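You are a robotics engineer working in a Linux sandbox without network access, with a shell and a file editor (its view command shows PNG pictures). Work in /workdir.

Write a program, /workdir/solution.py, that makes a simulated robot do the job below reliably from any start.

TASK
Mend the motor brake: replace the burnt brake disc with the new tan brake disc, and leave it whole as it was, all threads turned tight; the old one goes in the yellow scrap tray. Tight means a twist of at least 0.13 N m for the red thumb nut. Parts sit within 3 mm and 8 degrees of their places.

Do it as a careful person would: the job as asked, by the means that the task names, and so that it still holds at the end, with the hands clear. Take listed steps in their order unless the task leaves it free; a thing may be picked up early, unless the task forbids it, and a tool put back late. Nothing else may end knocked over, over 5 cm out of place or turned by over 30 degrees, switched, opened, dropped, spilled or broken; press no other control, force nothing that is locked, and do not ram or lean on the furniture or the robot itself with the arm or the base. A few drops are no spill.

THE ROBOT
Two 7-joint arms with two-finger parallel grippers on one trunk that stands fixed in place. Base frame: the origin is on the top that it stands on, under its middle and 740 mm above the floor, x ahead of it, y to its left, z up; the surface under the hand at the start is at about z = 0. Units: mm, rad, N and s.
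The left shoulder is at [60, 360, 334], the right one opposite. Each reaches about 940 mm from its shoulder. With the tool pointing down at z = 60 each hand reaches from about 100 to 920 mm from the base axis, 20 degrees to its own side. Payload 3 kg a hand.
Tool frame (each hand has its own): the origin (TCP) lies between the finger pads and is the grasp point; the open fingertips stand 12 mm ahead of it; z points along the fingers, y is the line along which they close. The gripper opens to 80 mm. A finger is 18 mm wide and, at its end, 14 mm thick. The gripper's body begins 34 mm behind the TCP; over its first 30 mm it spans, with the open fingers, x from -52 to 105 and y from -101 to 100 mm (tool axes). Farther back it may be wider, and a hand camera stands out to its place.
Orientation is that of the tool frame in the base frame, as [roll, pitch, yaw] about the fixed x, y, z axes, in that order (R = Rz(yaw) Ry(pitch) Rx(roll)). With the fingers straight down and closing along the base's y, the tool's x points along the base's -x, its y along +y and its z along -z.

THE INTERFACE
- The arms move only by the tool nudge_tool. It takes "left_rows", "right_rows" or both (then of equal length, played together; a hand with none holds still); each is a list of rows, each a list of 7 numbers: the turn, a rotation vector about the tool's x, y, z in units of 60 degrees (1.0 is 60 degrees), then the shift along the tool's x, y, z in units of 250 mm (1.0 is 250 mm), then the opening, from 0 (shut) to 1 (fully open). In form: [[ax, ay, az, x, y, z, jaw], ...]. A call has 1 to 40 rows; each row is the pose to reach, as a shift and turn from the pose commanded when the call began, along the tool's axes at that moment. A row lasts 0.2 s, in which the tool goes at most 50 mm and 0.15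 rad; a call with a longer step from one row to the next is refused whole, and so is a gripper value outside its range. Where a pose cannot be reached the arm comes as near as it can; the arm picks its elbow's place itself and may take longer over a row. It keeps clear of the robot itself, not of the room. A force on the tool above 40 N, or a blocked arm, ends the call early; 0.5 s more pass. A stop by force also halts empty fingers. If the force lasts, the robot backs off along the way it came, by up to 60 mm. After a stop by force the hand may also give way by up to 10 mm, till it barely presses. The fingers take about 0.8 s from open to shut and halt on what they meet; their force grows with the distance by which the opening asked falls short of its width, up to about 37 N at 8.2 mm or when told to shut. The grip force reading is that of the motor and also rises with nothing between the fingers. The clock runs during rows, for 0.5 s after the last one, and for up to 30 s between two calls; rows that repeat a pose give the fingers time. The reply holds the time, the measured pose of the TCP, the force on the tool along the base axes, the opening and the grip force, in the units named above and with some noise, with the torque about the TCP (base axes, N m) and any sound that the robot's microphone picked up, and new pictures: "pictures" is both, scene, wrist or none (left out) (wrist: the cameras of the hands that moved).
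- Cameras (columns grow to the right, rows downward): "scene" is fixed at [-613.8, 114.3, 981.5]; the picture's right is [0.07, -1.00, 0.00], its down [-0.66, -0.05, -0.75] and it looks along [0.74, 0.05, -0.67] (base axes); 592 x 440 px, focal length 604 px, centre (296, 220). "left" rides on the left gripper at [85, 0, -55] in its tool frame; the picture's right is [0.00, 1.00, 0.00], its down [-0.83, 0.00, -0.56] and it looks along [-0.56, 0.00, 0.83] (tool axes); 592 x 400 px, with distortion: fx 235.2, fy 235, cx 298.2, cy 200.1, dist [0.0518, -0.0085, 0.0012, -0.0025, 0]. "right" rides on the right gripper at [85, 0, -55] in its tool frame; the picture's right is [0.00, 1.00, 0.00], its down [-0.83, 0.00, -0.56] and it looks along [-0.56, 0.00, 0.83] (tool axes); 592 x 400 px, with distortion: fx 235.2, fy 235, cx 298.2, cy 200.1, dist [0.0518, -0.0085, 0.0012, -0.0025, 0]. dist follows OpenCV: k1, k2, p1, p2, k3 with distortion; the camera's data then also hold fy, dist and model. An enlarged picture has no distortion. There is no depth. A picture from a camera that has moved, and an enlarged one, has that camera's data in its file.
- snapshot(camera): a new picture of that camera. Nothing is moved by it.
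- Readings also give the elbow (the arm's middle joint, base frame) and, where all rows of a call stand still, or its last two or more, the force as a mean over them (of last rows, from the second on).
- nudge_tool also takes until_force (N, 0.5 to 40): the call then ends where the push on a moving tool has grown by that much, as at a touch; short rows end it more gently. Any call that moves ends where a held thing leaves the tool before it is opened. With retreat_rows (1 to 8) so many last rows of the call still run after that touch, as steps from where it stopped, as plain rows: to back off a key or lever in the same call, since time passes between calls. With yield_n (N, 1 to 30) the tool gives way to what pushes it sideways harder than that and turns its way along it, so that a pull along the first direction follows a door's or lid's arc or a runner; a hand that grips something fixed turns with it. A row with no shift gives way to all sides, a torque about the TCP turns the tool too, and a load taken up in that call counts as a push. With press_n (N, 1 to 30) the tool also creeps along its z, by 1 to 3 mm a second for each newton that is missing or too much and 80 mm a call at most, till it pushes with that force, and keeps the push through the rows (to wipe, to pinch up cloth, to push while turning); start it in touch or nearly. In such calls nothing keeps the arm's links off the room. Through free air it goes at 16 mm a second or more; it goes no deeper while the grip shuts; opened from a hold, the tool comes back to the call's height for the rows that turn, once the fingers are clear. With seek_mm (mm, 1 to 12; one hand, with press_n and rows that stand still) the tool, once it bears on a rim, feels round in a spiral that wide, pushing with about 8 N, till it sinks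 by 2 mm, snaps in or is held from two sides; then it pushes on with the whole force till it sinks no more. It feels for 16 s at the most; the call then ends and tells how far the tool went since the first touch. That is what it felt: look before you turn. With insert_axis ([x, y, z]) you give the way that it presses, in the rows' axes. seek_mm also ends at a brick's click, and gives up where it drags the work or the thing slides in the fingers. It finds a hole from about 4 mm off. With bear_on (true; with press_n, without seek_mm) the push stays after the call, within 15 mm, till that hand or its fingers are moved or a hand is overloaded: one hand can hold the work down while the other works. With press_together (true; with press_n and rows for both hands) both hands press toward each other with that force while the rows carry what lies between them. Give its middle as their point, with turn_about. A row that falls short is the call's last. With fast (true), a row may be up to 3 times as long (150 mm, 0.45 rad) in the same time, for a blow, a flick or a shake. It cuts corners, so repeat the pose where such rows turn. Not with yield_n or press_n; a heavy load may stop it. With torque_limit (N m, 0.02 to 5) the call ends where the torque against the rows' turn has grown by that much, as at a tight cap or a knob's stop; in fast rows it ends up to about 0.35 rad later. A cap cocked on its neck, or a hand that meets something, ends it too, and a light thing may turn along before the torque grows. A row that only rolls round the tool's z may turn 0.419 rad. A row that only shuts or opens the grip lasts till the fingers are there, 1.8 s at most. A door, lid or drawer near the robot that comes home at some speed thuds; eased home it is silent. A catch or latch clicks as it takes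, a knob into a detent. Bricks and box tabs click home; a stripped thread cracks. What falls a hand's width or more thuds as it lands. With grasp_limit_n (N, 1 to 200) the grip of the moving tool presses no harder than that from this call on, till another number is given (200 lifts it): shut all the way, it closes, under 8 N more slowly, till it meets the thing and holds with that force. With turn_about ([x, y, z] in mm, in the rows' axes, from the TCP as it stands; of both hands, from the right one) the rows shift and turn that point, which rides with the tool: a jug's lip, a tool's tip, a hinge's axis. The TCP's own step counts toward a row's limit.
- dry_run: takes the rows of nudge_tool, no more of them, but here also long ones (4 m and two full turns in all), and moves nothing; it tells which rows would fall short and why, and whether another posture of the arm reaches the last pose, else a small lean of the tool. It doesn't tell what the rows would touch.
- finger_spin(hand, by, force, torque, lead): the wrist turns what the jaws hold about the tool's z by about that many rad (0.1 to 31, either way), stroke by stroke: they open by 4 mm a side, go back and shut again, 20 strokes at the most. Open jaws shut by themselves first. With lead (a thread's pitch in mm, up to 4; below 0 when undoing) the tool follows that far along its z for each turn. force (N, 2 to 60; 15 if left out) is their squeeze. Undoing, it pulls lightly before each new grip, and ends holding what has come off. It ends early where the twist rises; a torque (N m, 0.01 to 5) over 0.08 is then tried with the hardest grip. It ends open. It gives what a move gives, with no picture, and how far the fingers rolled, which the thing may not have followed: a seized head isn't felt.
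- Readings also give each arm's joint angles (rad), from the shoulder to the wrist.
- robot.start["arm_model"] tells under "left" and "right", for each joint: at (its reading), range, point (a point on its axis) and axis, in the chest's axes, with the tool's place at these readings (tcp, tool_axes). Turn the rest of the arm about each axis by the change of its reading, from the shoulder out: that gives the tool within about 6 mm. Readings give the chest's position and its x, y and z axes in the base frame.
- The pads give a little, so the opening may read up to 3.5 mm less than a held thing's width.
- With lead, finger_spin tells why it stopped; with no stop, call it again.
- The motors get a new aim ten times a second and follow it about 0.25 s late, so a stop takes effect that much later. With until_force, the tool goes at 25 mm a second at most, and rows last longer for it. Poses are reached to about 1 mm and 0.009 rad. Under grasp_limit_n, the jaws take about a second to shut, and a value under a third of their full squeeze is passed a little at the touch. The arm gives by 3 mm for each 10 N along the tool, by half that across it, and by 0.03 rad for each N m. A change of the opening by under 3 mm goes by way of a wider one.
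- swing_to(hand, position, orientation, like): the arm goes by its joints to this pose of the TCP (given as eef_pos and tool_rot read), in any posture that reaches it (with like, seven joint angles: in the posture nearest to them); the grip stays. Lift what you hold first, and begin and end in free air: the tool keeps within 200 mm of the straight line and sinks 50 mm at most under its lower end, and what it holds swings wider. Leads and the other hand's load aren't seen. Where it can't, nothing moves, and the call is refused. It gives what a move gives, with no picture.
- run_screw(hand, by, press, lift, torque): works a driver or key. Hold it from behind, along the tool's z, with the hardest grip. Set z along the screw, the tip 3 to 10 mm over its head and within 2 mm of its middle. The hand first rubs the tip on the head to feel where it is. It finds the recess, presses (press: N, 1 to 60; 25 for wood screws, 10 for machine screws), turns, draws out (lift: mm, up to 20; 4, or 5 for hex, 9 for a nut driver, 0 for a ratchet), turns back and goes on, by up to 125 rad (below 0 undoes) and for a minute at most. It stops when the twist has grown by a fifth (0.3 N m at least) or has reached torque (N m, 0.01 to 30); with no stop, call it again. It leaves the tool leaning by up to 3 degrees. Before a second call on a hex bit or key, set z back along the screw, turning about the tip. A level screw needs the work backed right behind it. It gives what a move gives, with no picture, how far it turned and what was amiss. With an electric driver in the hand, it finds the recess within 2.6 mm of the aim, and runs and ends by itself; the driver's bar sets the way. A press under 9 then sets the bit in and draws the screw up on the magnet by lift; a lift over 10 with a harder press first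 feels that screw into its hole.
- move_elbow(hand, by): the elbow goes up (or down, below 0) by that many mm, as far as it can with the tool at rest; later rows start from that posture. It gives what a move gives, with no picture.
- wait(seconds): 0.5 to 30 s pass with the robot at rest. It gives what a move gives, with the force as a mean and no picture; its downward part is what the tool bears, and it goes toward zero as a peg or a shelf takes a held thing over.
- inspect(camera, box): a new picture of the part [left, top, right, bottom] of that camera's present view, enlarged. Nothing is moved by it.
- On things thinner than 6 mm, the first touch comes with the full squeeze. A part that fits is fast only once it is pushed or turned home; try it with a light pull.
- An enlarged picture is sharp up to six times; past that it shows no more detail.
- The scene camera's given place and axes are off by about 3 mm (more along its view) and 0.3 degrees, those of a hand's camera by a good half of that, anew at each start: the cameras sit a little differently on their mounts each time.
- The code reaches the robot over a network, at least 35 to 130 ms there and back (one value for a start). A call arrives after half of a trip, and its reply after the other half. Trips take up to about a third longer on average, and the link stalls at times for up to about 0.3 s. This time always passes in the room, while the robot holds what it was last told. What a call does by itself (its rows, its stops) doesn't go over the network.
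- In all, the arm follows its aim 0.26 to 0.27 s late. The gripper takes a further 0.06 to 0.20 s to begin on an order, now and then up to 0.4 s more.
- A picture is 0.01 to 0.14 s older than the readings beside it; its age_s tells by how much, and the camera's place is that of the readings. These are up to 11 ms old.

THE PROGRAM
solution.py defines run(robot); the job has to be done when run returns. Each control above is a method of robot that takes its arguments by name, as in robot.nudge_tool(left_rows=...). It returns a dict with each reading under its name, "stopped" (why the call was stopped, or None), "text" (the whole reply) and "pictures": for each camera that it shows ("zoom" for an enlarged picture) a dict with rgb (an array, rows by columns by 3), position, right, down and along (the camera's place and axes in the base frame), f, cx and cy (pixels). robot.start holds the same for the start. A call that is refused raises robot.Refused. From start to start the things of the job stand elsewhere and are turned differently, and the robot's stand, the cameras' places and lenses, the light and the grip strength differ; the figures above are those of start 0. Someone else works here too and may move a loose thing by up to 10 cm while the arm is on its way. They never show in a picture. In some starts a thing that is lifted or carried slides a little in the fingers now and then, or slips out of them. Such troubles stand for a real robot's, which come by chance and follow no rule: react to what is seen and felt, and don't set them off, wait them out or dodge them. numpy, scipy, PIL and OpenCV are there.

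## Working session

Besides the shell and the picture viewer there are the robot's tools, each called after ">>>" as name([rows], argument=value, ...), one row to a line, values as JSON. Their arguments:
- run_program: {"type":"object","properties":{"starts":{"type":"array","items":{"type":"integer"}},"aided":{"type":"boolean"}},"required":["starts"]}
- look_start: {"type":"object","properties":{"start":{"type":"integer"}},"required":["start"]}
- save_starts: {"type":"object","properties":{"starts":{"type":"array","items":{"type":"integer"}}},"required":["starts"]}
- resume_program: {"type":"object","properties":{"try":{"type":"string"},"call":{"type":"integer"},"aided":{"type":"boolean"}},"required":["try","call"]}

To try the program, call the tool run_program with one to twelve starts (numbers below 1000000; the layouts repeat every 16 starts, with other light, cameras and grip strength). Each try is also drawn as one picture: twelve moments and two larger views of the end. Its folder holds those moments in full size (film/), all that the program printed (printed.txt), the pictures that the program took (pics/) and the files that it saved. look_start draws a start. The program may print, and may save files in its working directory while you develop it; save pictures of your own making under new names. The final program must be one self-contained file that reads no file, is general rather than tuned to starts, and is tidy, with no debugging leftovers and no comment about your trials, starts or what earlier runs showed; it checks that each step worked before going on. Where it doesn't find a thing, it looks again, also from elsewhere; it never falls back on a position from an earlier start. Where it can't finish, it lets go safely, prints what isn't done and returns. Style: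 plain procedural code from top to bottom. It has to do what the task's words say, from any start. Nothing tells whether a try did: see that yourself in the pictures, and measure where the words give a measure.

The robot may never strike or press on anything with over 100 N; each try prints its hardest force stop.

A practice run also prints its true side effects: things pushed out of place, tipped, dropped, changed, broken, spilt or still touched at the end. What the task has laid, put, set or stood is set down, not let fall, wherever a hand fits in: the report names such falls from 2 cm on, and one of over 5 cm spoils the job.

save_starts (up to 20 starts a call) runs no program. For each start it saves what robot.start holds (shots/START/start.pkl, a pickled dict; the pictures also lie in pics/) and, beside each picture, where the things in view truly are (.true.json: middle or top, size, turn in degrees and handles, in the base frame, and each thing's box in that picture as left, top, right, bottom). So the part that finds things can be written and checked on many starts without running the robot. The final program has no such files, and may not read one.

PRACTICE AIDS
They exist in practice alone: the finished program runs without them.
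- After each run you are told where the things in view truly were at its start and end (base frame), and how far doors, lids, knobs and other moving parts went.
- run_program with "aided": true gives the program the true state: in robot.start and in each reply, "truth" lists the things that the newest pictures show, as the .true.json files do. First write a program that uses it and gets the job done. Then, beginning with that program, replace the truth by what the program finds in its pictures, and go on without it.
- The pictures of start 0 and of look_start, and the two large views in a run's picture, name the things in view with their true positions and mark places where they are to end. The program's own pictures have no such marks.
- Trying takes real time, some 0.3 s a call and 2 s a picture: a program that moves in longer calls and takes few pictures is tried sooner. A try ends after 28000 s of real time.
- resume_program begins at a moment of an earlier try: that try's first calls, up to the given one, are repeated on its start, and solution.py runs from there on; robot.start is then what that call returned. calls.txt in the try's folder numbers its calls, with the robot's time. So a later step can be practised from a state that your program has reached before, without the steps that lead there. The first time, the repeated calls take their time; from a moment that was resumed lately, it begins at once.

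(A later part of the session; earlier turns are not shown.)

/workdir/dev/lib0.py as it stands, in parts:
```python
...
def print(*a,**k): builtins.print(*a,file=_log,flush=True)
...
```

View /workdir/start0/pics/000_scene.png

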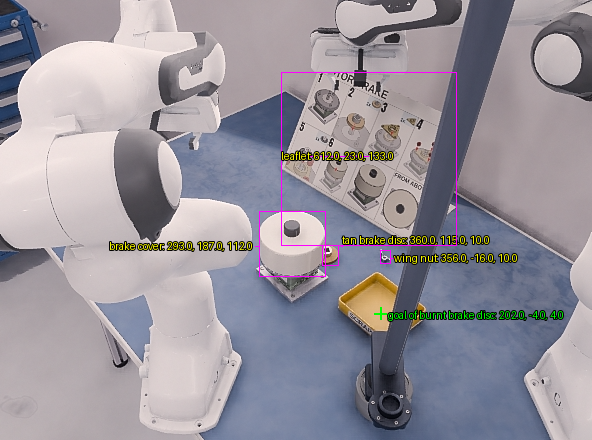

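```bash
cd /workdir; cat dev/mont.py dev/pk.py; python3 - <<'E'
import pickle,json,glob,numpy as np
for s in range(16):
    st=pickle.load(open(f'shots/{s}/start.pkl','rb'))
    T={}
    for f in glob.glob(f'shots/{s}/pics/*.true.json')+glob.glob(f'shots/{s}/*.true.json'):
        j=json.load(open(f))
        j=j['things'] if isinstance(j,dict) else j
        for t in j: T[t['name']]=t
    print(s,{k[:8]:(v.get('centre') or v.get('top'))[:2]+[v.get('yaw')] for k,v in T.items()})
    print('    R',st['right_eef_pos'],st['right_tool_rot'][2],'L',st['left_eef_pos'],st['left_tool_rot'][2], 'cam',np.round(st['pictures']['scene']['position']))
print(st.keys()); print(st['arm_model']); print(st['text'][:1500])
E
```

```text
import sys,glob
from PIL import Image, ImageDraw
def mont(fs,out='/workdir/pics/m.png',cols=3):
    rows=(len(fs)+cols-1)//cols
    ims=[Image.open(f) for f in fs]
    w=max(i.width for i in ims); h=max(i.height for i in ims)
    W=Image.new('RGB',(w*cols,h*rows))
    for i,(f,im) in enumerate(zip(fs,ims)):
        W.paste(im,(w*(i%cols),h*(i//cols))); ImageDraw.Draw(W).text((w*(i%cols)+4,h*(i//cols)+4),f.split('/')[-1],fill=(255,0,255))
    W.save(out)
if __name__=='__main__':
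    a=sys.argv[1:]; cols=3
    if a[0].isdigit(): cols=int(a[0]); a=a[1:]
    mont(a,cols=cols)
import sys,pickle
from PIL import Image, ImageDraw
fs=sys.argv[2:]; cols=int(sys.argv[1]); rows=(len(fs)+cols-1)//cols
W=Image.new('RGB',(592*cols,400*rows))
for i,f in enumerate(fs):
    W.paste(Image.fromarray(pickle.load(open(f,'rb'))['rgb']),(592*(i%cols),400*(i//cols))); ImageDraw.Draw(W).text((592*(i%cols)+4,400*(i//cols)+4),f.split('/')[-1],fill=(255,0,255))
W.save('/workdir/pics/m.png')
0 {'tan brak': [360.0, 115.0, -164.0], 'brake co': [293.0, 187.0, -135.0], 'brk scra': [202.0, -4.0, -135.0], 'leaflet': [612.0, 23.0, -130.0], 'wing nut': [356.0, -16.0, -147.0]}
    R [555.7, 65.6, 326.8] -3.142 L [326.5, 424.0, 318.9] -3.141 cam [-614.  114.  982.]
1 {'tan brak': [112.0, 230.0, -65.0], 'brake co': [223.0, 117.0, -135.0], 'brk scra': [131.0, -74.0, -135.0], 'leaflet': [653.0, 84.0, -142.0]}
    R [553.8, 82.7, 329.4] 3.141 L [448.0, 500.3, 395.5] 3.141 cam [-913.  238. 1477.]
2 {'tan brak': [177.0, 133.0, 14.0], 'brake co': [293.0, 187.0, -135.0], 'brk scra': [202.0, -4.0, -135.0], 'leaflet': [589.0, 151.0, -129.0]}
    R [629.1, 3.0, 386.2] 3.142 L [452.6, 478.4, 404.7] -3.141 cam [-147.   69.  879.]
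3 {'tan brak': [167.0, 204.0, 75.0], 'brake co': [223.0, 117.0, -135.0], 'brk scra': [131.0, -74.0, -135.0], 'leaflet': [523.0, 116.0, -139.0]}
    R [536.3, 24.8, 401.6] -3.141 L [479.3, 451.2, 340.7] 3.141 cam [299. 790. 859.]
4 {'tan brak': [288.0, 318.0, 154.0], 'brake co': [293.0, 187.0, -135.0], 'brk scra': [88.0, 135.0, 87.0], 'leaflet': [705.0, 84.0, -138.0]}
    R [540.1, 36.6, 368.7] 3.142 L [445.8, 502.6, 310.5] 3.142 cam [-758.   59.  900.]
5 {'tan brak': [341.0, -14.0, 106.0], 'brake co': [225.0, 90.0, -90.0], 'brk scra': [120.0, -109.0, 92.0], 'leaflet': [516.0, 367.0, -78.0], 'wing nut': [413.0, -10.0, -102.0]}
    R [459.5, -155.7, 307.2] 3.141 L [513.7, 294.5, 313.7] 3.142 cam [ -81. -389.  878.]
6 {'tan brak': [372.0, 241.0, -140.0], 'brake co': [293.0, 187.0, -135.0], 'brk scra': [93.0, 137.0, 160.0], 'leaflet': [635.0, 96.0, -141.0], 'wing nut': [356.0, -16.0, -147.0]}
    R [599.9, 80.0, 336.9] -3.141 L [412.5, 530.1, 370.2] -3.142 cam [ 888. 1141.  794.]
7 {'tan brak': [112.0, 202.0, -87.0], 'brake co': [293.0, 187.0, -135.0], 'leaflet': [724.0, 210.0, -124.0]}
    R [537.0, 0.8, 363.3] 3.142 L [355.0, 524.1, 377.4] -3.142 cam [-270.   -7.  814.]
8 {'tan brak': [165.0, 152.0, -172.0], 'brake co': [293.0, 187.0, -135.0], 'brk scra': [202.0, -4.0, -135.0], 'leaflet': [694.0, 206.0, -137.0], 'wing nut': [356.0, -16.0, -147.0]}
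    R [481.1, 63.6, 407.3] 3.141 L [458.4, 490.9, 334.2] -3.142 cam [-356.   62.  769.]
9 {'tan brak': [363.0, 128.0, -64.0], 'brake co': [223.0, 117.0, -135.0], 'brk scra': [131.0, -74.0, -135.0], 'leaflet': [581.0, -57.0, -135.0]}
    R [529.9, 14.3, 386.0] -3.141 L [519.2, 385.7, 379.7] 3.141 cam [-237.  163.  904.]
10 {'tan brak': [74.0, 201.0, 17.0], 'brake co': [223.0, 117.0, -135.0], 'brk scra': [131.0, -74.0, -135.0], 'leaflet': [560.0, -37.0, -138.0]}
    R [611.1, -12.4, 359.5] -3.141 L [381.0, 438.4, 407.8] 3.141 cam [-290.  152.  937.]
11 {'tan brak': [98.0, 140.0, 27.0], 'brake co': [223.0, 117.0, -135.0], 'brk scra': [164.0, -28.0, 140.0], 'leaflet': [600.0, 63.0, -142.0]}
    R [648.6, -27.0, 337.9] 3.142 L [490.9, 458.4, 327.4] 3.142 cam [-222.   96.  878.]
12 {'tan brak': [4.0, 173.0, 74.0], 'brake co': [223.0, 117.0, -135.0], 'brk scra': [131.0, -74.0, -135.0], 'leaflet': [524.0, 154.0, -133.0]}
    R [482.1, 54.5, 384.4] 3.141 L [436.6, 437.1, 358.5] -3.142 cam [-550.  108. 1217.]
13 {'tan brak': [96.0, 211.0, -176.0], 'brake co': [293.0, 187.0, -135.0], 'brk scra': [193.0, 32.0, -155.0], 'leaflet': [695.0, 112.0, -122.0], 'wing nut': [356.0, -16.0, -147.0]}
    R [574.1, 105.9, 327.1] 3.142 L [391.2, 546.1, 404.2] -3.141 cam [-345.  125.  837.]
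14 {'tan brak': [19.0, 165.0, 80.0], 'brake co': [223.0, 117.0, -135.0], 'brk scra': [131.0, -74.0, -135.0], 'leaflet': [526.0, 49.0, -120.0], 'wing nut': [285.0, -87.0, -147.0]}
    R [484.9, 15.6, 394.2] 3.142 L [465.3, 484.4, 342.7] -3.141 cam [-515.  -73.  641.]
15 {'tan brak': [167.0, 199.0, -157.0], 'brake co': [223.0, 117.0, -135.0], 'brk scra': [131.0, -74.0, -135.0], 'leaflet': [621.0, 229.0, -145.0]}
    R [485.1, -7.3, 380.7] 3.141 L [422.5, 522.2, 373.1] 3.142 cam [-107.   -5.  885.]
dict_keys(['stopped', 'text', 'time', 'left_eef_pos', 'left_tool_rot', 'left_contact_force', 'left_wrist_torque', 'left_grip_width', 'left_grip_force', 'left_joint angles', 'left_elbow', 'right_eef_pos', 'right_tool_rot', 'right_contact_force', 'right_wrist_torque', 'right_grip_width', 'right_grip_force', 'right_joint angles', 'right_elbow', 'chest position', 'chest axes', 'head pan, tilt', 'pictures', 'arm_model'])
{'left': {'at': [-0.37751, -0.4941, -0.03857, 2.4583, -0.01972, 1.17722, -0.40387], 'range': [[-2.86234, 2.86234], [-1.72788, 1.72788], [-2.86234, 2.86234], [0.10472, 3.03687], [-2.86234, 2.86234], [-0.57596, 3.12414], [-3.64774, 2.07694]], 'point': [[60.0, 360.0, 0.0], [60.0, 360.0, 0.0], [-79.3, 304.8, 278.2], [-13.0, 334.5, 317.3], [341.5, 487.7, 246.2], [341.5, 487.7, 246.2], [422.5, 522.3, 139.2]], 'axis': [[0.0, 0.0, -1.0], [-0.3686, 0.9296, 0.0], [0.4409, 0.1748, -0.8804], [-0.3998, 0.9164, -0.0183], [-0.8493, -0.3628, 0.3835], [-0.3929, 0.9196, 0.0], [0.0001, 0.0, 1.0]], 'slides': [False, False, False, False, False, False, False], 'tcp': [422.4, 522.3, 39.2], 'tool_axes': [[-1.0, 0.0002, 0.0001], [0.0002, 1.0, 0.0], [-0.0001, 0.0, -1.0]]}, 'right': {'at': [0.60301, -0.0178, 0.08901, 1.96332, 0.00157, 1.19607, 0.69167], 'range': [[-2.86234, 2.86234], [-1.72788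, 1.72788], [-2.86234, 2.86234], [0.10472, 3.03687], [-2.86234, 2.86234], [-0.57596, 3.12414], [-3.64774, 2.07694]], 'point': [[60.0, -360.0, 0.0], [60.0, -360.0, 0.0], [55.4, -363.2, 316.0], [118.9, -310.6, 317.5], [417.3, -63.3, 253.6], [417.3, -63.3, 253.6], [485.1, -7.2, 146.6]], 'axis': [[0.0, 0.0, 1.0], [-0.5672, 0.8236, 0.0], [-0.0147, -0.0101, 0.9998], [-0.6382, 0.7699, -0.0016], [0.7168, 0.5934, -0.3661], [-0.6377, 0.7703, 0.0], [0.0, -0.0001, -1.0]], 'slides': [False, False, False, False, False, False, False], 'tcp': [485.1, -7.2, 46.6], 'tool_axes': [[-1.0, 0.0001, 0.0], [0.0001, 1.0, -0.0001], [0.0, -0.0001, -1.0]]}}
time: 0.0
left_eef_pos: [422.5, 522.2, 373.1]
left_tool_rot: [-3.141, 0.0, 3.142]
left_contact_force: [0.6, 0.3, 0.0]
left_wrist_torque: [-0.01, 0.0, 0.0]
left_grip_width: 80.1
left_grip_force: 0.1
left_joint angles: [-0.377, -0.494, -0.038, 2.459, -0.019, 1.178, -0.403]
left_elbow: [-14.2, 335.0, 650.5]
right_eef_pos: [485.1, -7.3, 380.7]
right_tool_rot: [-3.141, 0.0, 3.141]
right_contact_force: [-0.1, 0.4, -0.1]
right_wrist_torque: [0.04, 0.04, 0.01]
right_grip_width: 79.9
right_grip_force: 0.1
right_joint angles: [0.604, -0.017, 0.089, 1.963, 0.002, 1.196, 0.691]
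right_elbow: [119.7, -311.2, 649.8]
chest position: [-0.1, 0.1, 334.1]
chest axes: [[1.0, -0.0002, 0.0], [0.0002, 1.0, 0.0], [0.0, 0.0, 1.0]]
head pan, tilt: [-0.103, 1.23]
```

```bash
cd /workdir; python3 dev/mont.py 4 $(for i in $(seq 0 15); do ls shots/$i/pics/*scene.png; done); python3 -c "
from PIL import Image; print(Image.open('pics/m.png').size)"
```

```text
(2368, 1760)
```

View /workdir/pics/m.png

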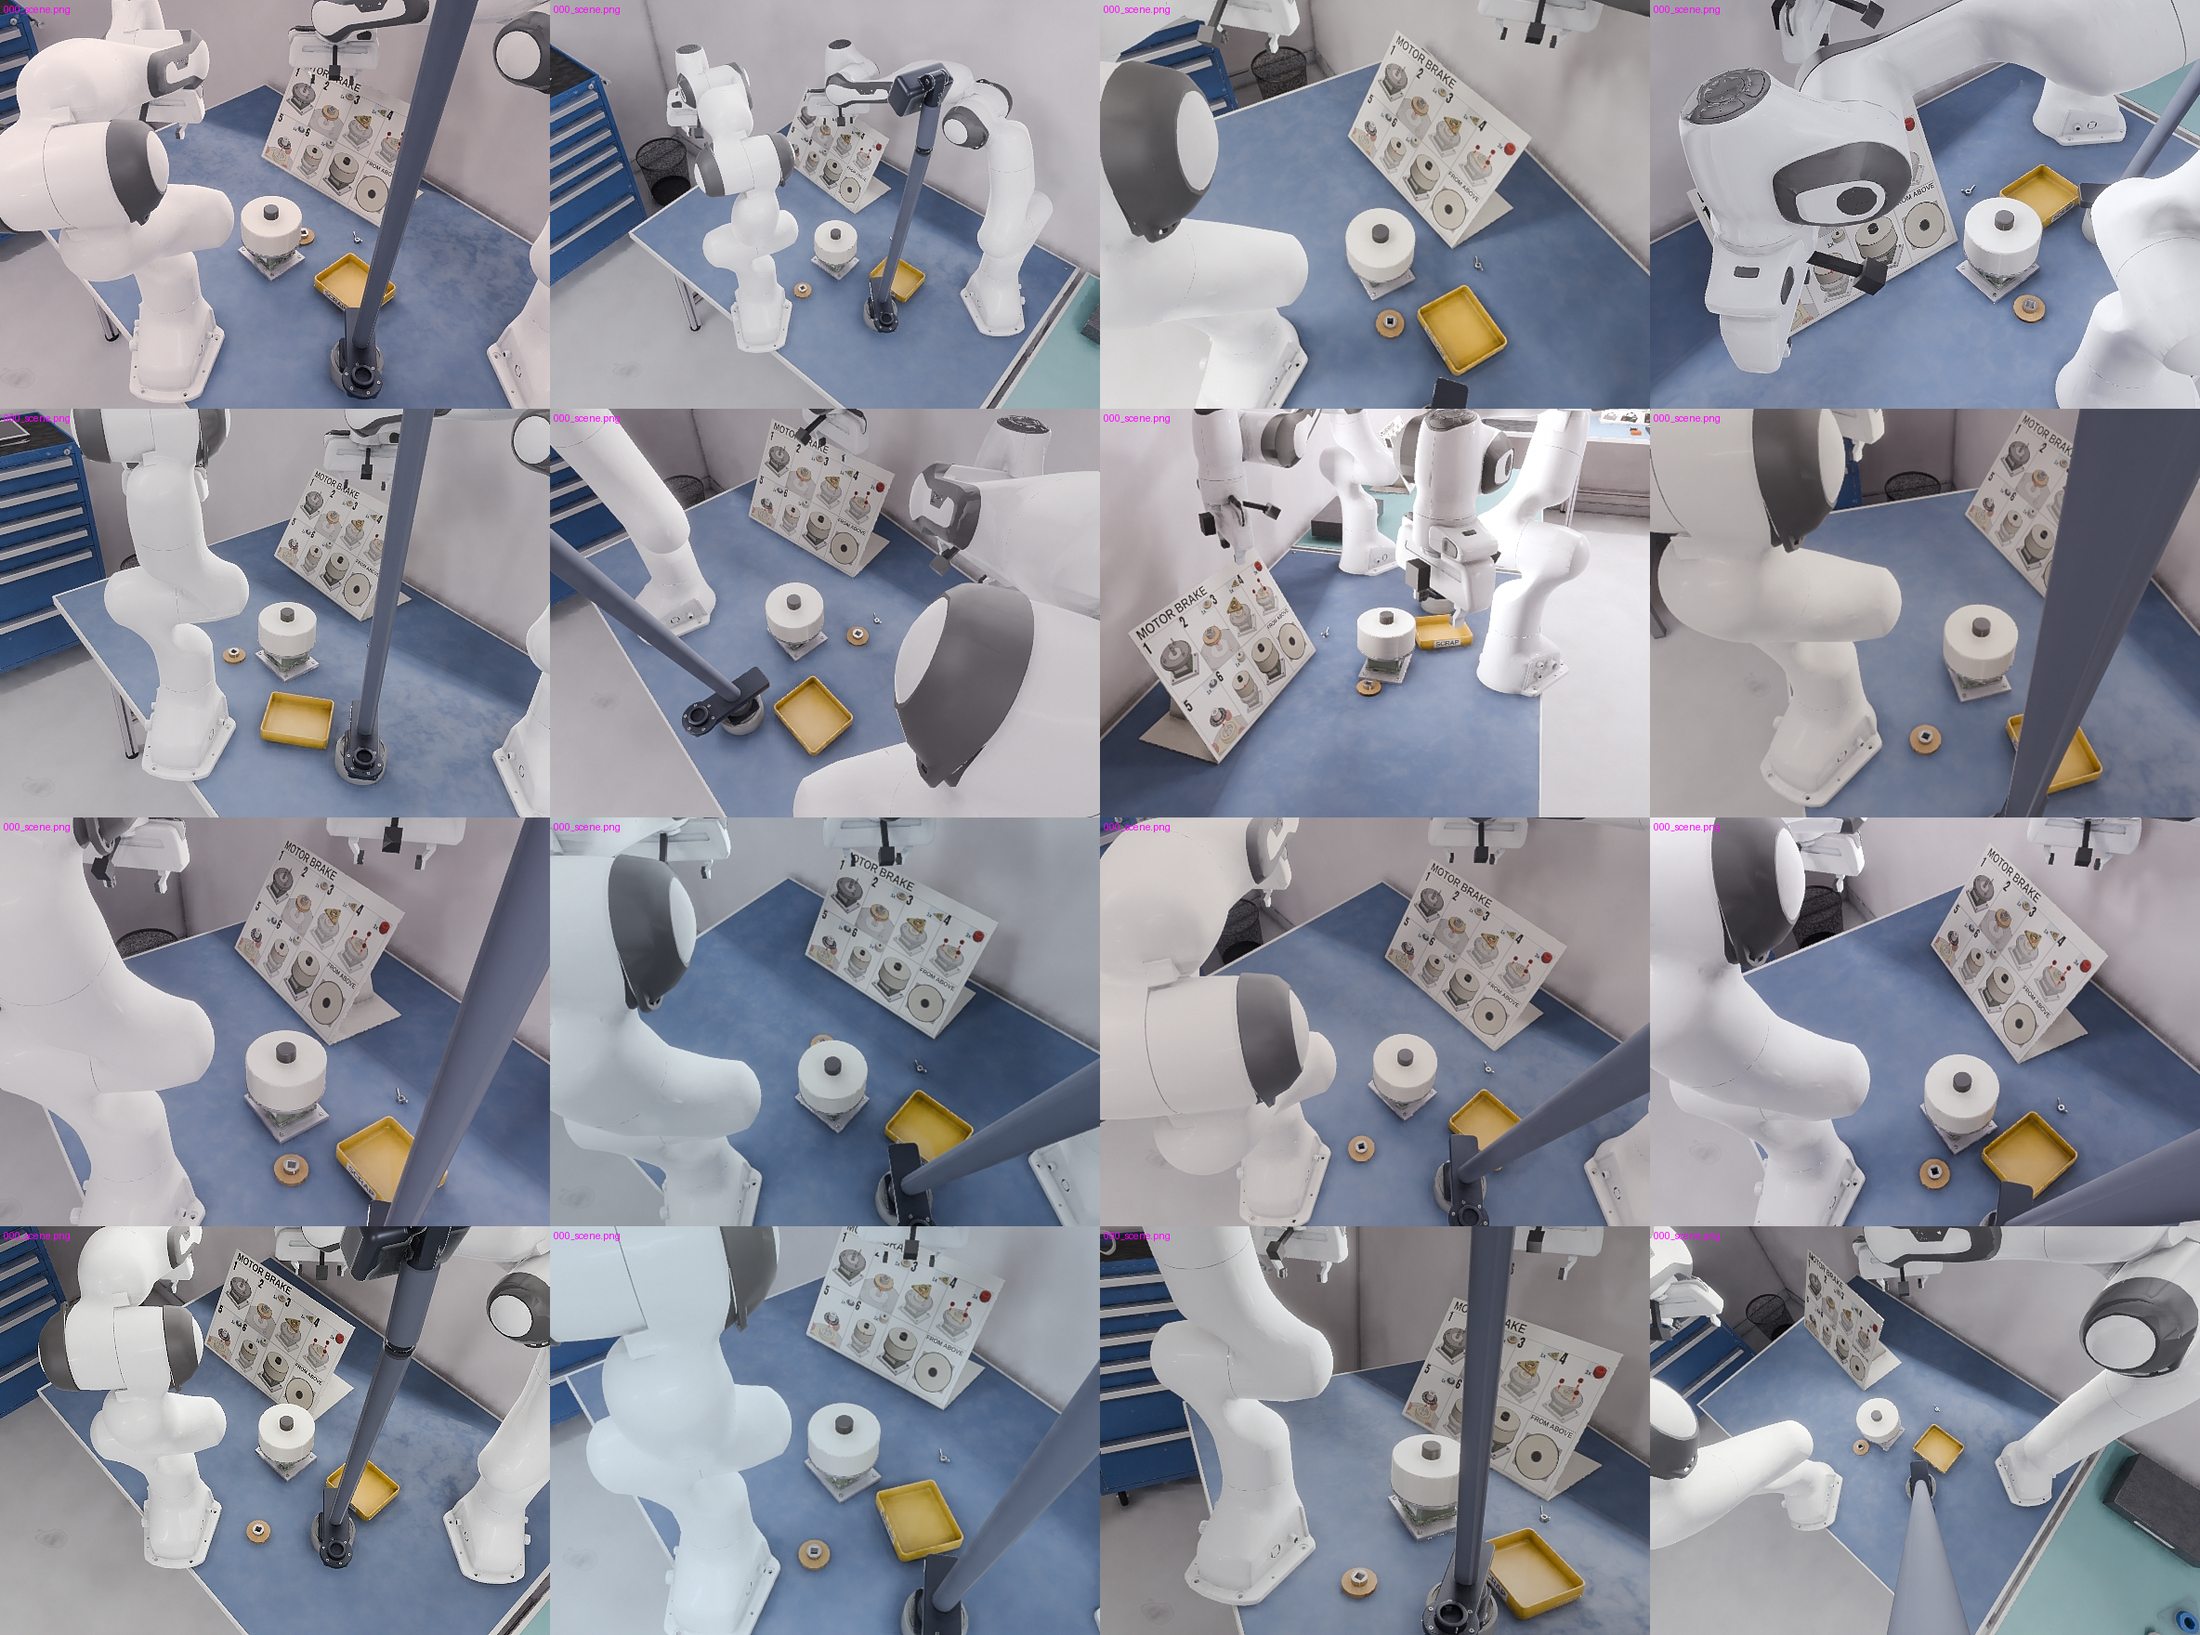

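```bash
cd /workdir; python3 - <<'E'
import pickle,numpy as np
from PIL import Image
W=Image.new('RGB',(592*4,400*4))
for j,s in enumerate([1,5,12,14]):
    L,T=pickle.load(open(f'runs/010_start{s}/survey.pkl','rb'))
    for i,r in enumerate(L):
        W.paste(Image.fromarray(r['pictures']['right']['rgb']),(592*i,400*j))
        if j==0: print(r['pictures']['right']['position'],r['pictures']['right']['along'],r['pictures']['right'].keys())
W.save('pics/a.png')
E
python3 dev/pk.py 4 runs/013_start0/*.pkl; ls runs/013_start0/*.pkl runs/011_start0/*.pkl runs/014_start0/*.pkl
```

```text
[ 298.9 -119.2  521.9] [-0.0027 -0.0028 -1.    ] dict_keys(['position', 'right', 'down', 'along', 'f', 'cx', 'cy', 'fy', 'dist', 'model', 'age_s', 'rgb'])
[248.7  79.4 517.1] [ 4.1e-03  7.0e-04 -1.0e+00] dict_keys(['position', 'right', 'down', 'along', 'f', 'cx', 'cy', 'fy', 'dist', 'model', 'age_s', 'rgb'])
[291.3 155.2 518.6] [ 0.0025  0.004  -1.    ] dict_keys(['position', 'right', 'down', 'along', 'f', 'cx', 'cy', 'fy', 'dist', 'model', 'age_s', 'rgb'])
[243.3 154.5 502.7] [-0.0035  0.0056 -1.    ] dict_keys(['position', 'right', 'down', 'along', 'f', 'cx', 'cy', 'fy', 'dist', 'model', 'age_s', 'rgb'])
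runs/011_start0/nuts_0.2_0.0.pkl
runs/011_start0/nuts_1.7_0.0.pkl
runs/011_start0/nuts_3.3_0.0.pkl
runs/011_start0/old_0.2_0.0.pkl
runs/011_start0/old_1.7_0.0.pkl
runs/011_start0/old_3.3_0.0.pkl
runs/011_start0/plate_0.2_0.0.pkl
runs/011_start0/plate_1.7_0.0.pkl
runs/011_start0/plate_3.3_0.0.pkl
runs/011_start0/platedown_1.2_0.0.pkl
runs/011_start0/platedown_2.44_0.0.pkl
runs/013_start0/bare_0.2_0.0.pkl
runs/013_start0/bare_1.2_-0.5.pkl
runs/013_start0/bare_1.7_0.0.pkl
runs/013_start0/bare_3.3_0.0.pkl
runs/013_start0/new_1.2_0.0.pkl
runs/013_start0/new_2.4_0.0.pkl
runs/013_start0/old_0.2_0.0.pkl
runs/013_start0/old_1.7_0.0.pkl
runs/013_start0/old_3.3_0.0.pkl
runs/013_start0/plate_0.2_0.0.pkl
runs/013_start0/plate_1.7_0.0.pkl
runs/013_start0/plate_3.3_0.0.pkl
runs/013_start0/platedown_2.44_0.0.pkl
runs/013_start0/shaft_0.2_0.0.pkl
runs/013_start0/shaft_1.7_0.0.pkl
runs/013_start0/shaft_3.3_0.0.pkl
runs/014_start0/wheel_0.pkl
runs/014_start0/wheel_1.pkl
runs/014_start0/wheel_2.pkl
runs/014_start0/wheel_3.pkl
runs/014_start0/wheel_4.pkl
runs/014_start0/wheel_5.pkl
```

View /workdir/pics/a.png

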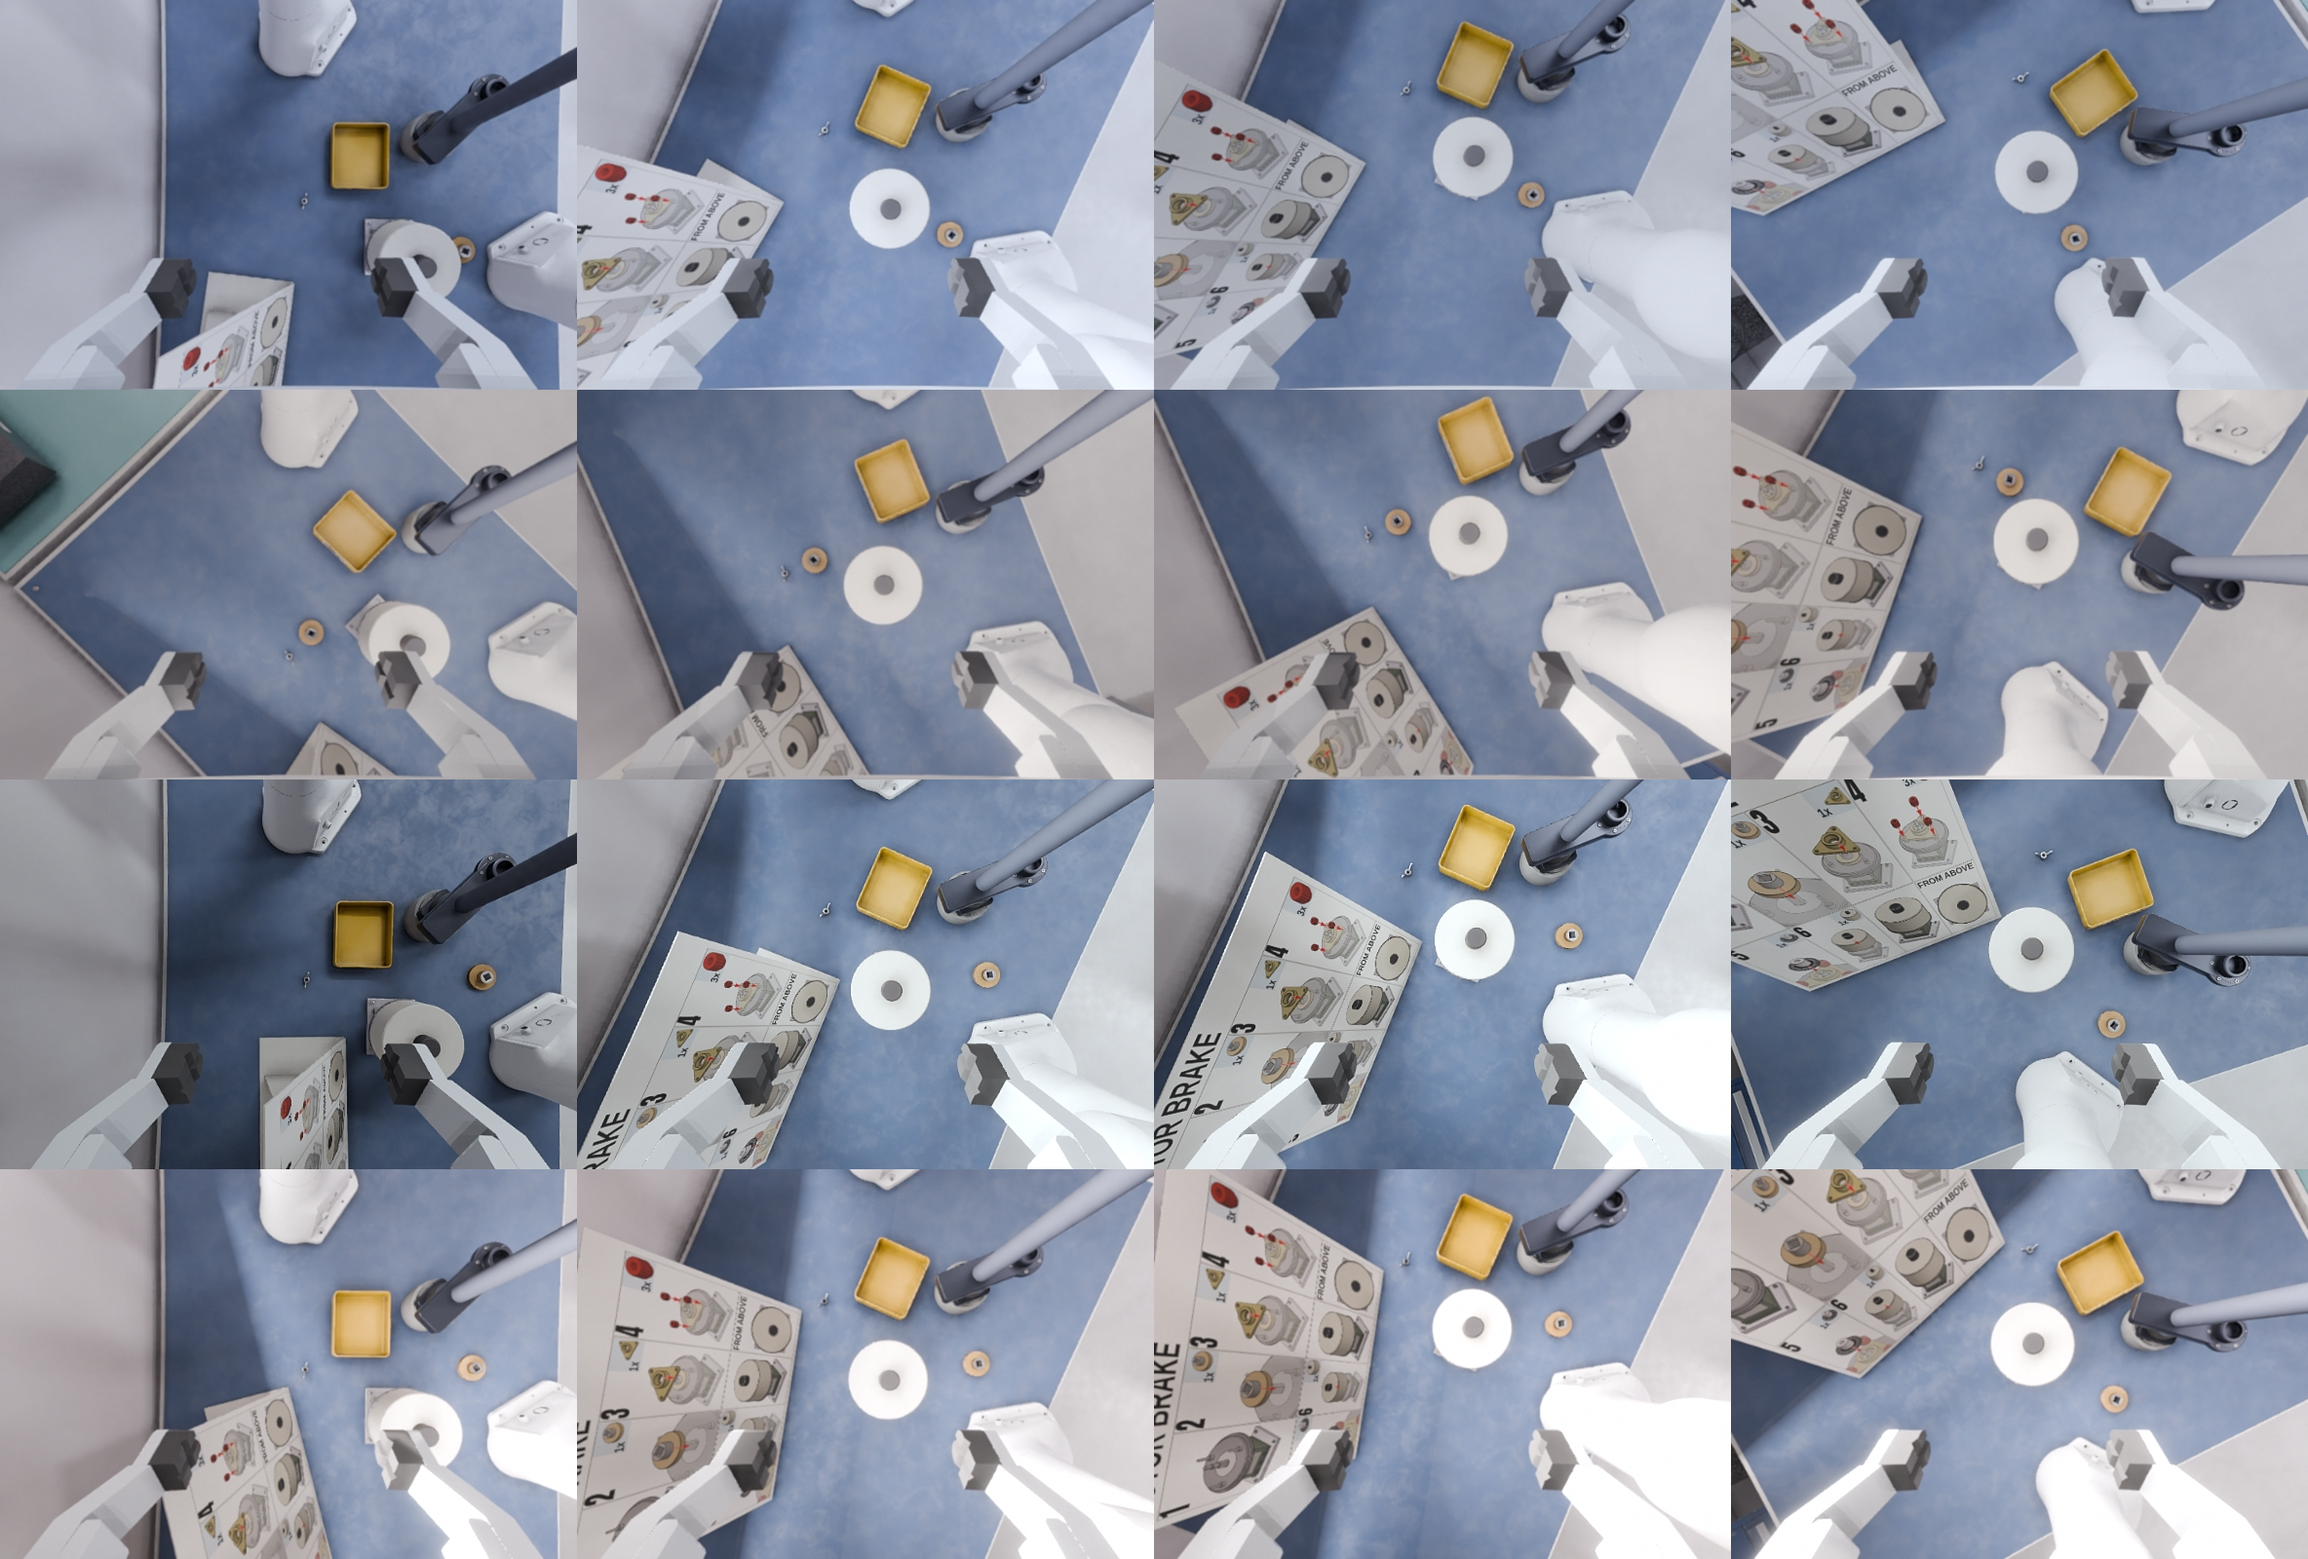

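View /workdir/pics/m.png

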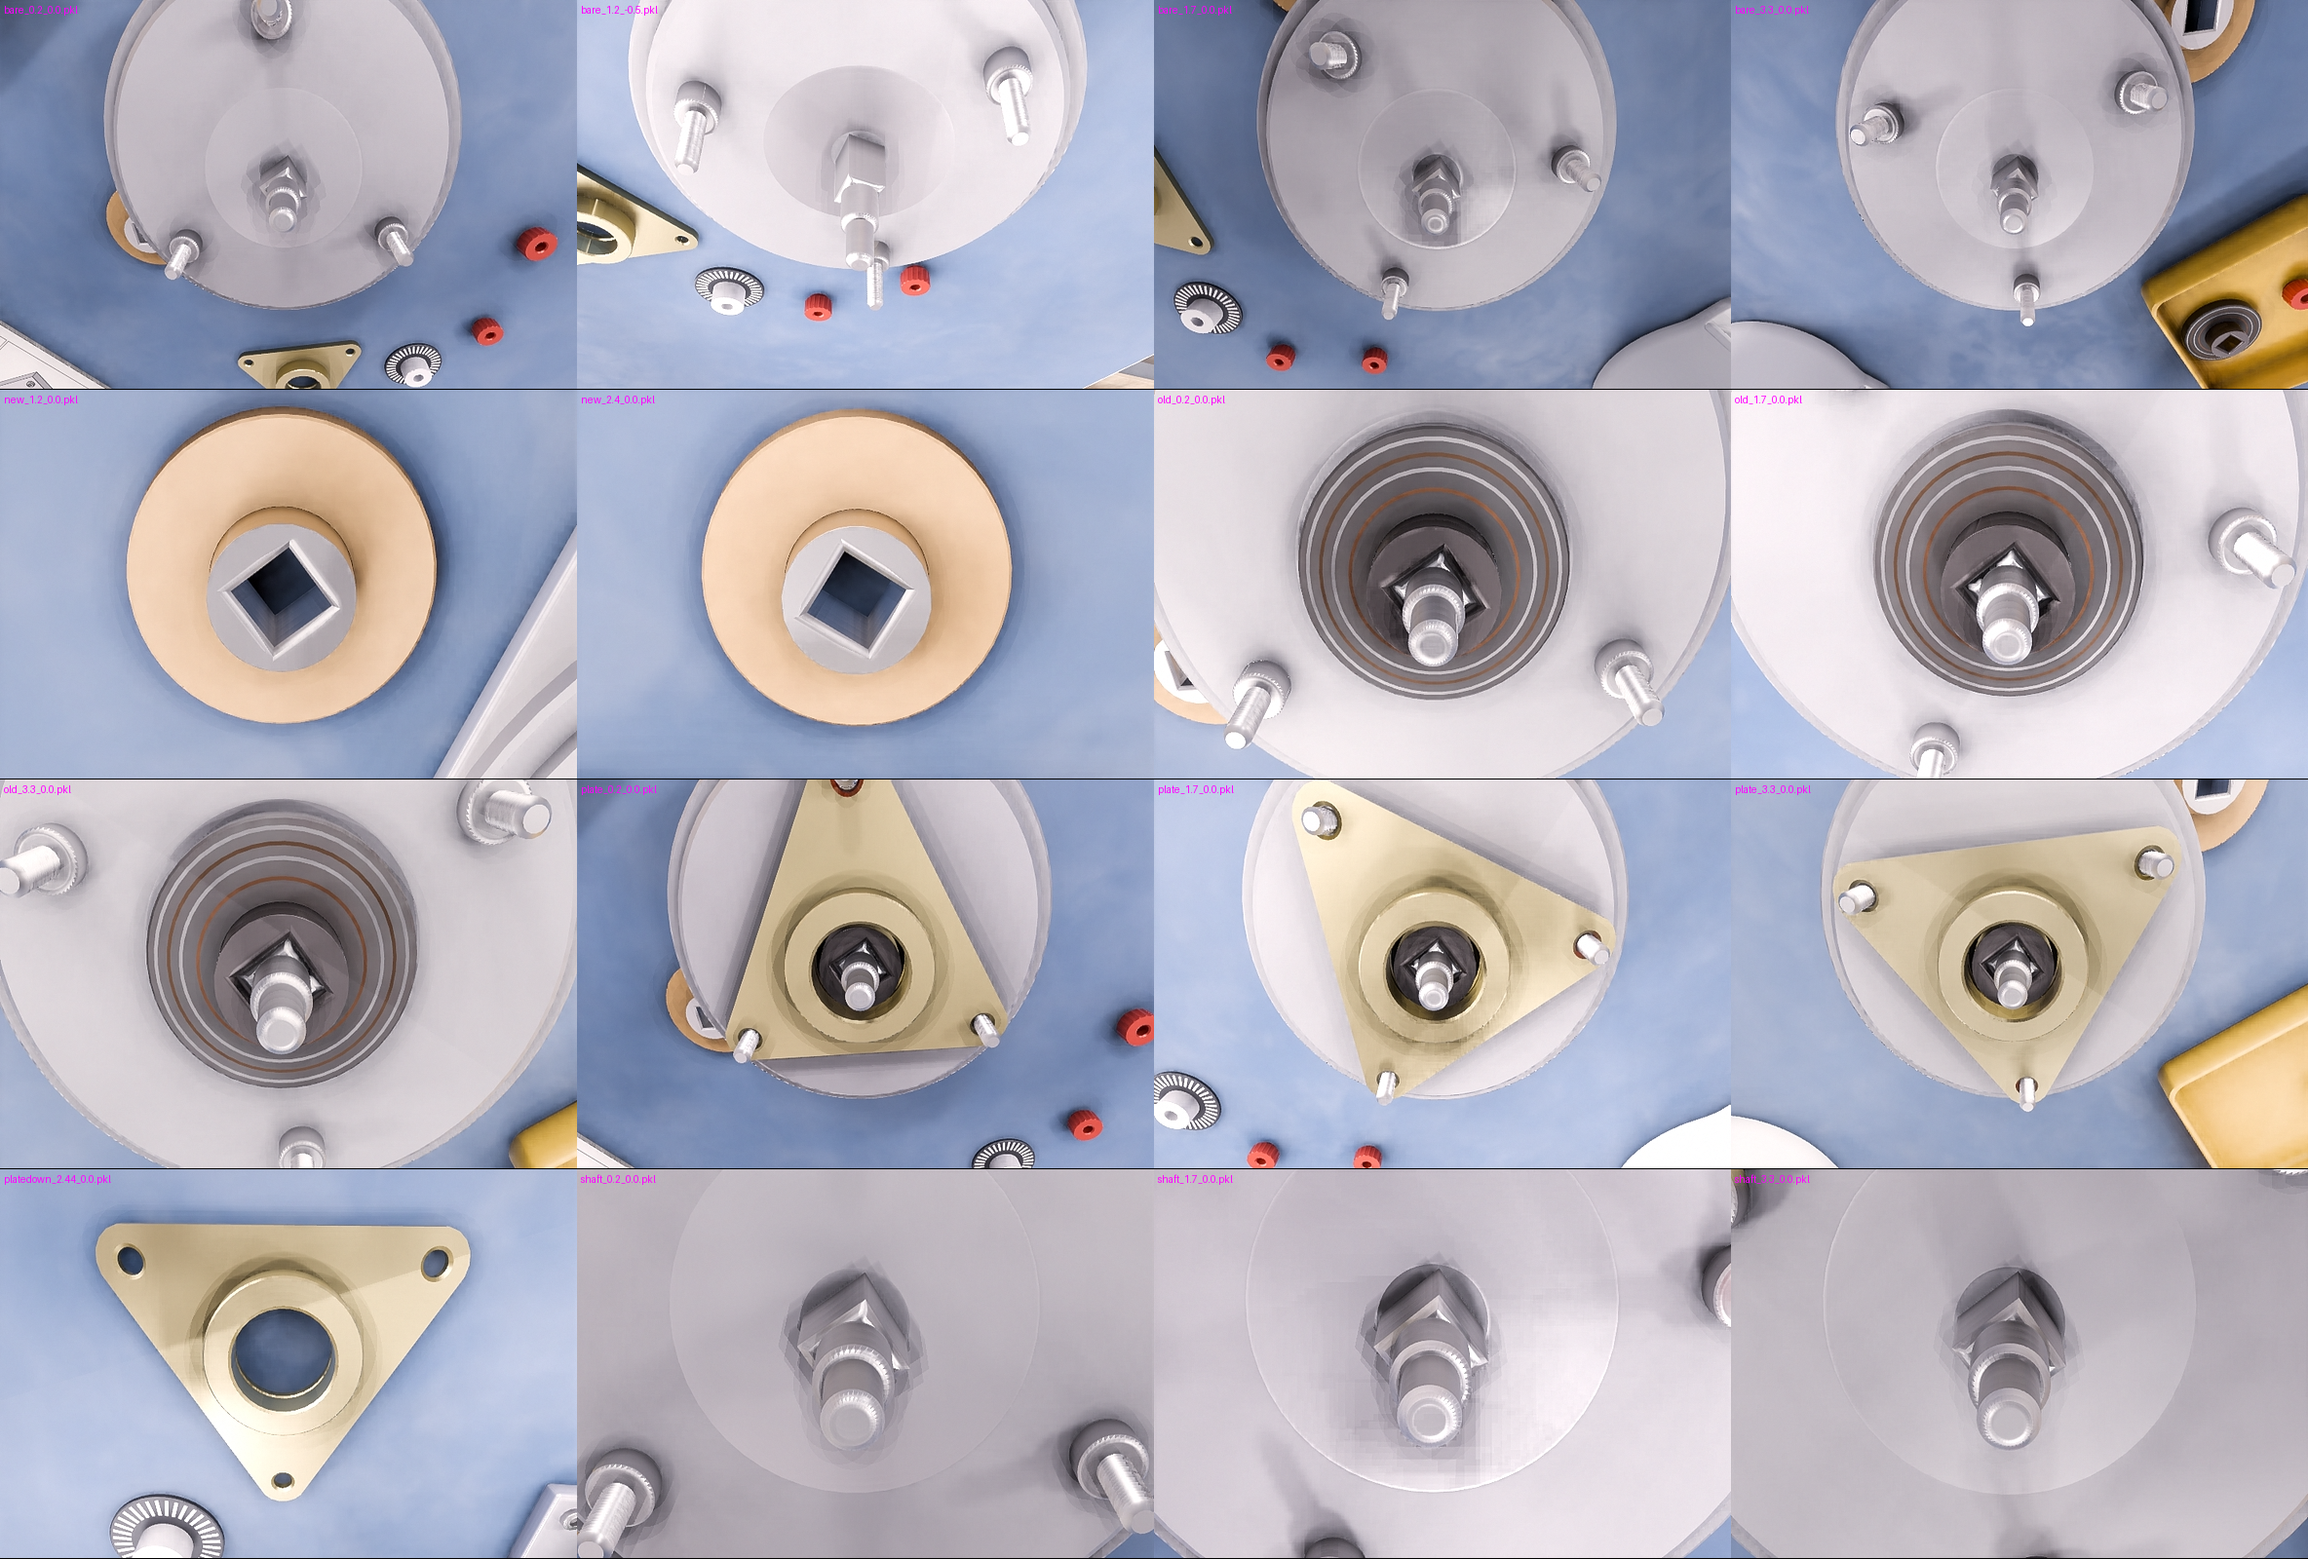

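```bash
cd /workdir; python3 dev/pk.py 3 runs/011_start0/nuts_*.pkl runs/014_start0/wheel_[013].pkl; cp pics/m.png pics/a.png; ls runs/013_start0/pics runs/005_start0/pics runs/012_start0/pics runs/003_start0/pics| grep png | tr '\n' ' '; python3 - <<'E'
import json,glob,collections
S=collections.defaultdict(set)
for f in glob.glob('/workdir/shots/*/pics/*.true.json'):
    j=json.load(open(f)); j=j['things'] if isinstance(j,dict) else j
    for t in j: S[t['name']].add(tuple(t['size']))
print(dict(S))
E
```

```text
000_left.png 000_right.png 000_scene.png 004_zoom.png 005_right.png 010_right.png 020_scene.png 030_right.png 031_zoom.png 032_zoom.png 033_scene.png 034_zoom.png 038_zoom.png 040_zoom.png 049_zoom.png 054_zoom.png 057_zoom.png 061_zoom.png 064_zoom.png 065_right.png 066_zoom.png 200_zoom.png 202_zoom.png 210_zoom.png 214_zoom.png 217_zoom.png 219_zoom.png 224_zoom.png 233_zoom.png 237_zoom.png 239_zoom.png 241_zoom.png 247_zoom.png 254_zoom.png 258_zoom.png 260_zoom.png 262_zoom.png 265_zoom.png 267_zoom.png 269_zoom.png 271_zoom.png 273_zoom.png 275_zoom.png {'tan brake disc': {(56.0, 56.0, 19.0)}, 'brake cover': {(135.0, 135.0, 79.0)}, 'brk scrap': {(134.0, 114.0)}, 'leaflet': {(420.0, 193.0, 265.0)}, 'wing nut': {(38.0, 12.0, 19.0)}}
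```

View /workdir/pics/a.png

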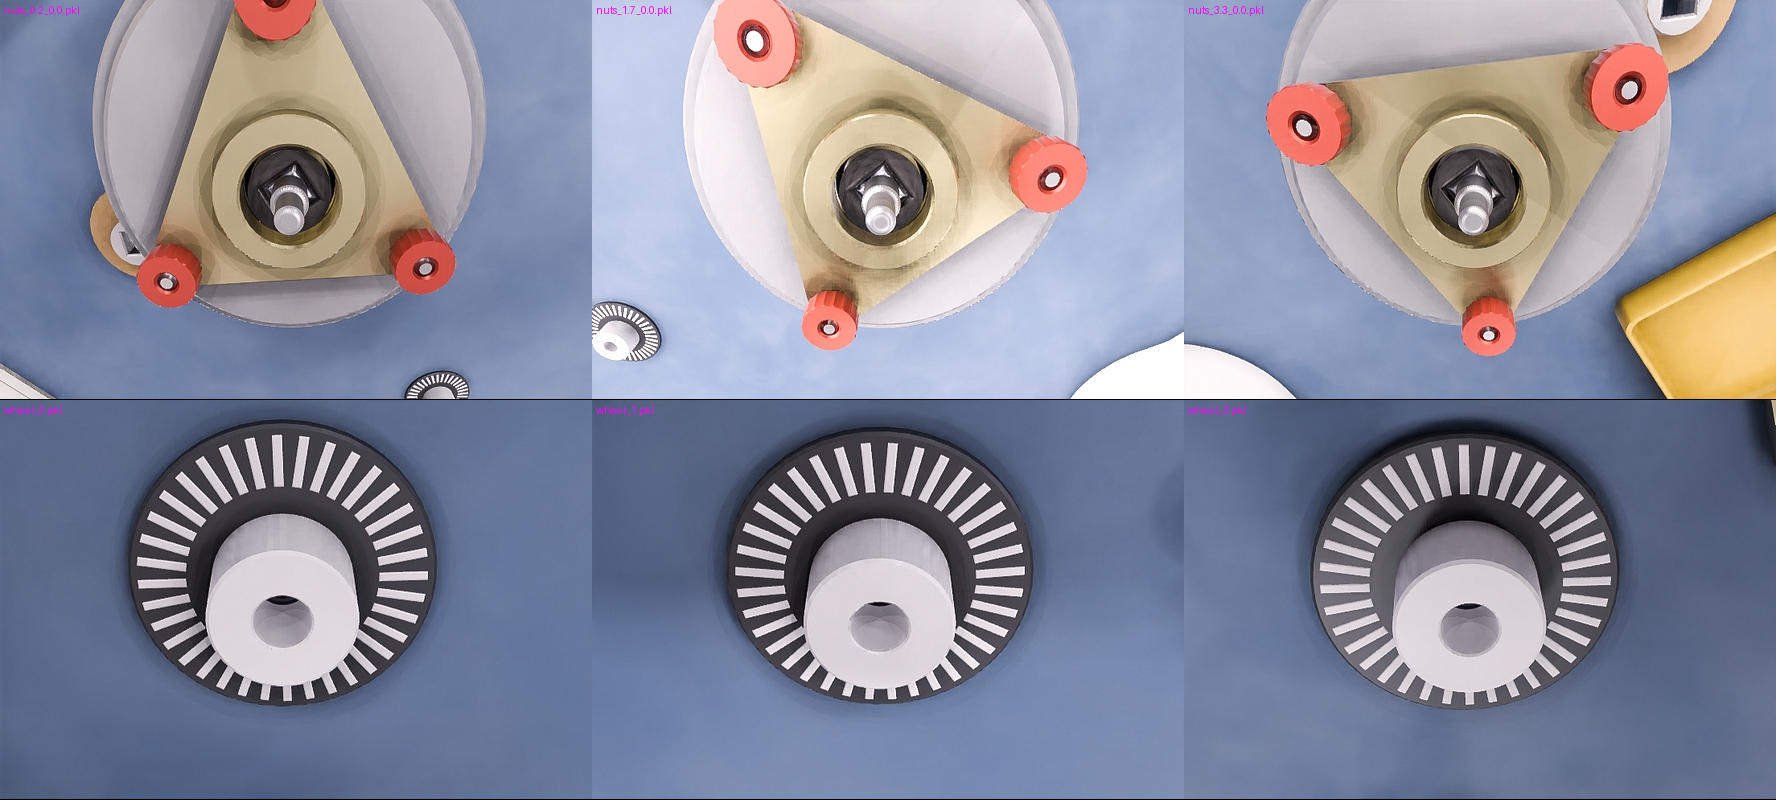

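```bash
cd /workdir; for d in 003 005 012 013; do echo $d $(ls runs/${d}_start0/pics | grep png); done; python3 dev/mont.py 3 runs/013_start0/pics/{210,233,254}_zoom.png runs/012_start0/pics/*zoom.png runs/005_start0/pics/03[148]_zoom.png runs/005_start0/pics/040_zoom.png runs/003_start0/pics/010_right.png
```

```text
003 000_left.png 000_right.png 000_scene.png 004_zoom.png 005_right.png 010_right.png 020_scene.png 030_right.png 031_zoom.png 032_zoom.png 033_scene.png 034_zoom.png
005 038_zoom.png 040_zoom.png 049_zoom.png 054_zoom.png 057_zoom.png 061_zoom.png 064_zoom.png 065_right.png 066_zoom.png
012 200_zoom.png
013 202_zoom.png 210_zoom.png 214_zoom.png 217_zoom.png 219_zoom.png 224_zoom.png 233_zoom.png 237_zoom.png 239_zoom.png 241_zoom.png 247_zoom.png 254_zoom.png 258_zoom.png 260_zoom.png 262_zoom.png 265_zoom.png 267_zoom.png 269_zoom.png 271_zoom.png 273_zoom.png 275_zoom.png
```

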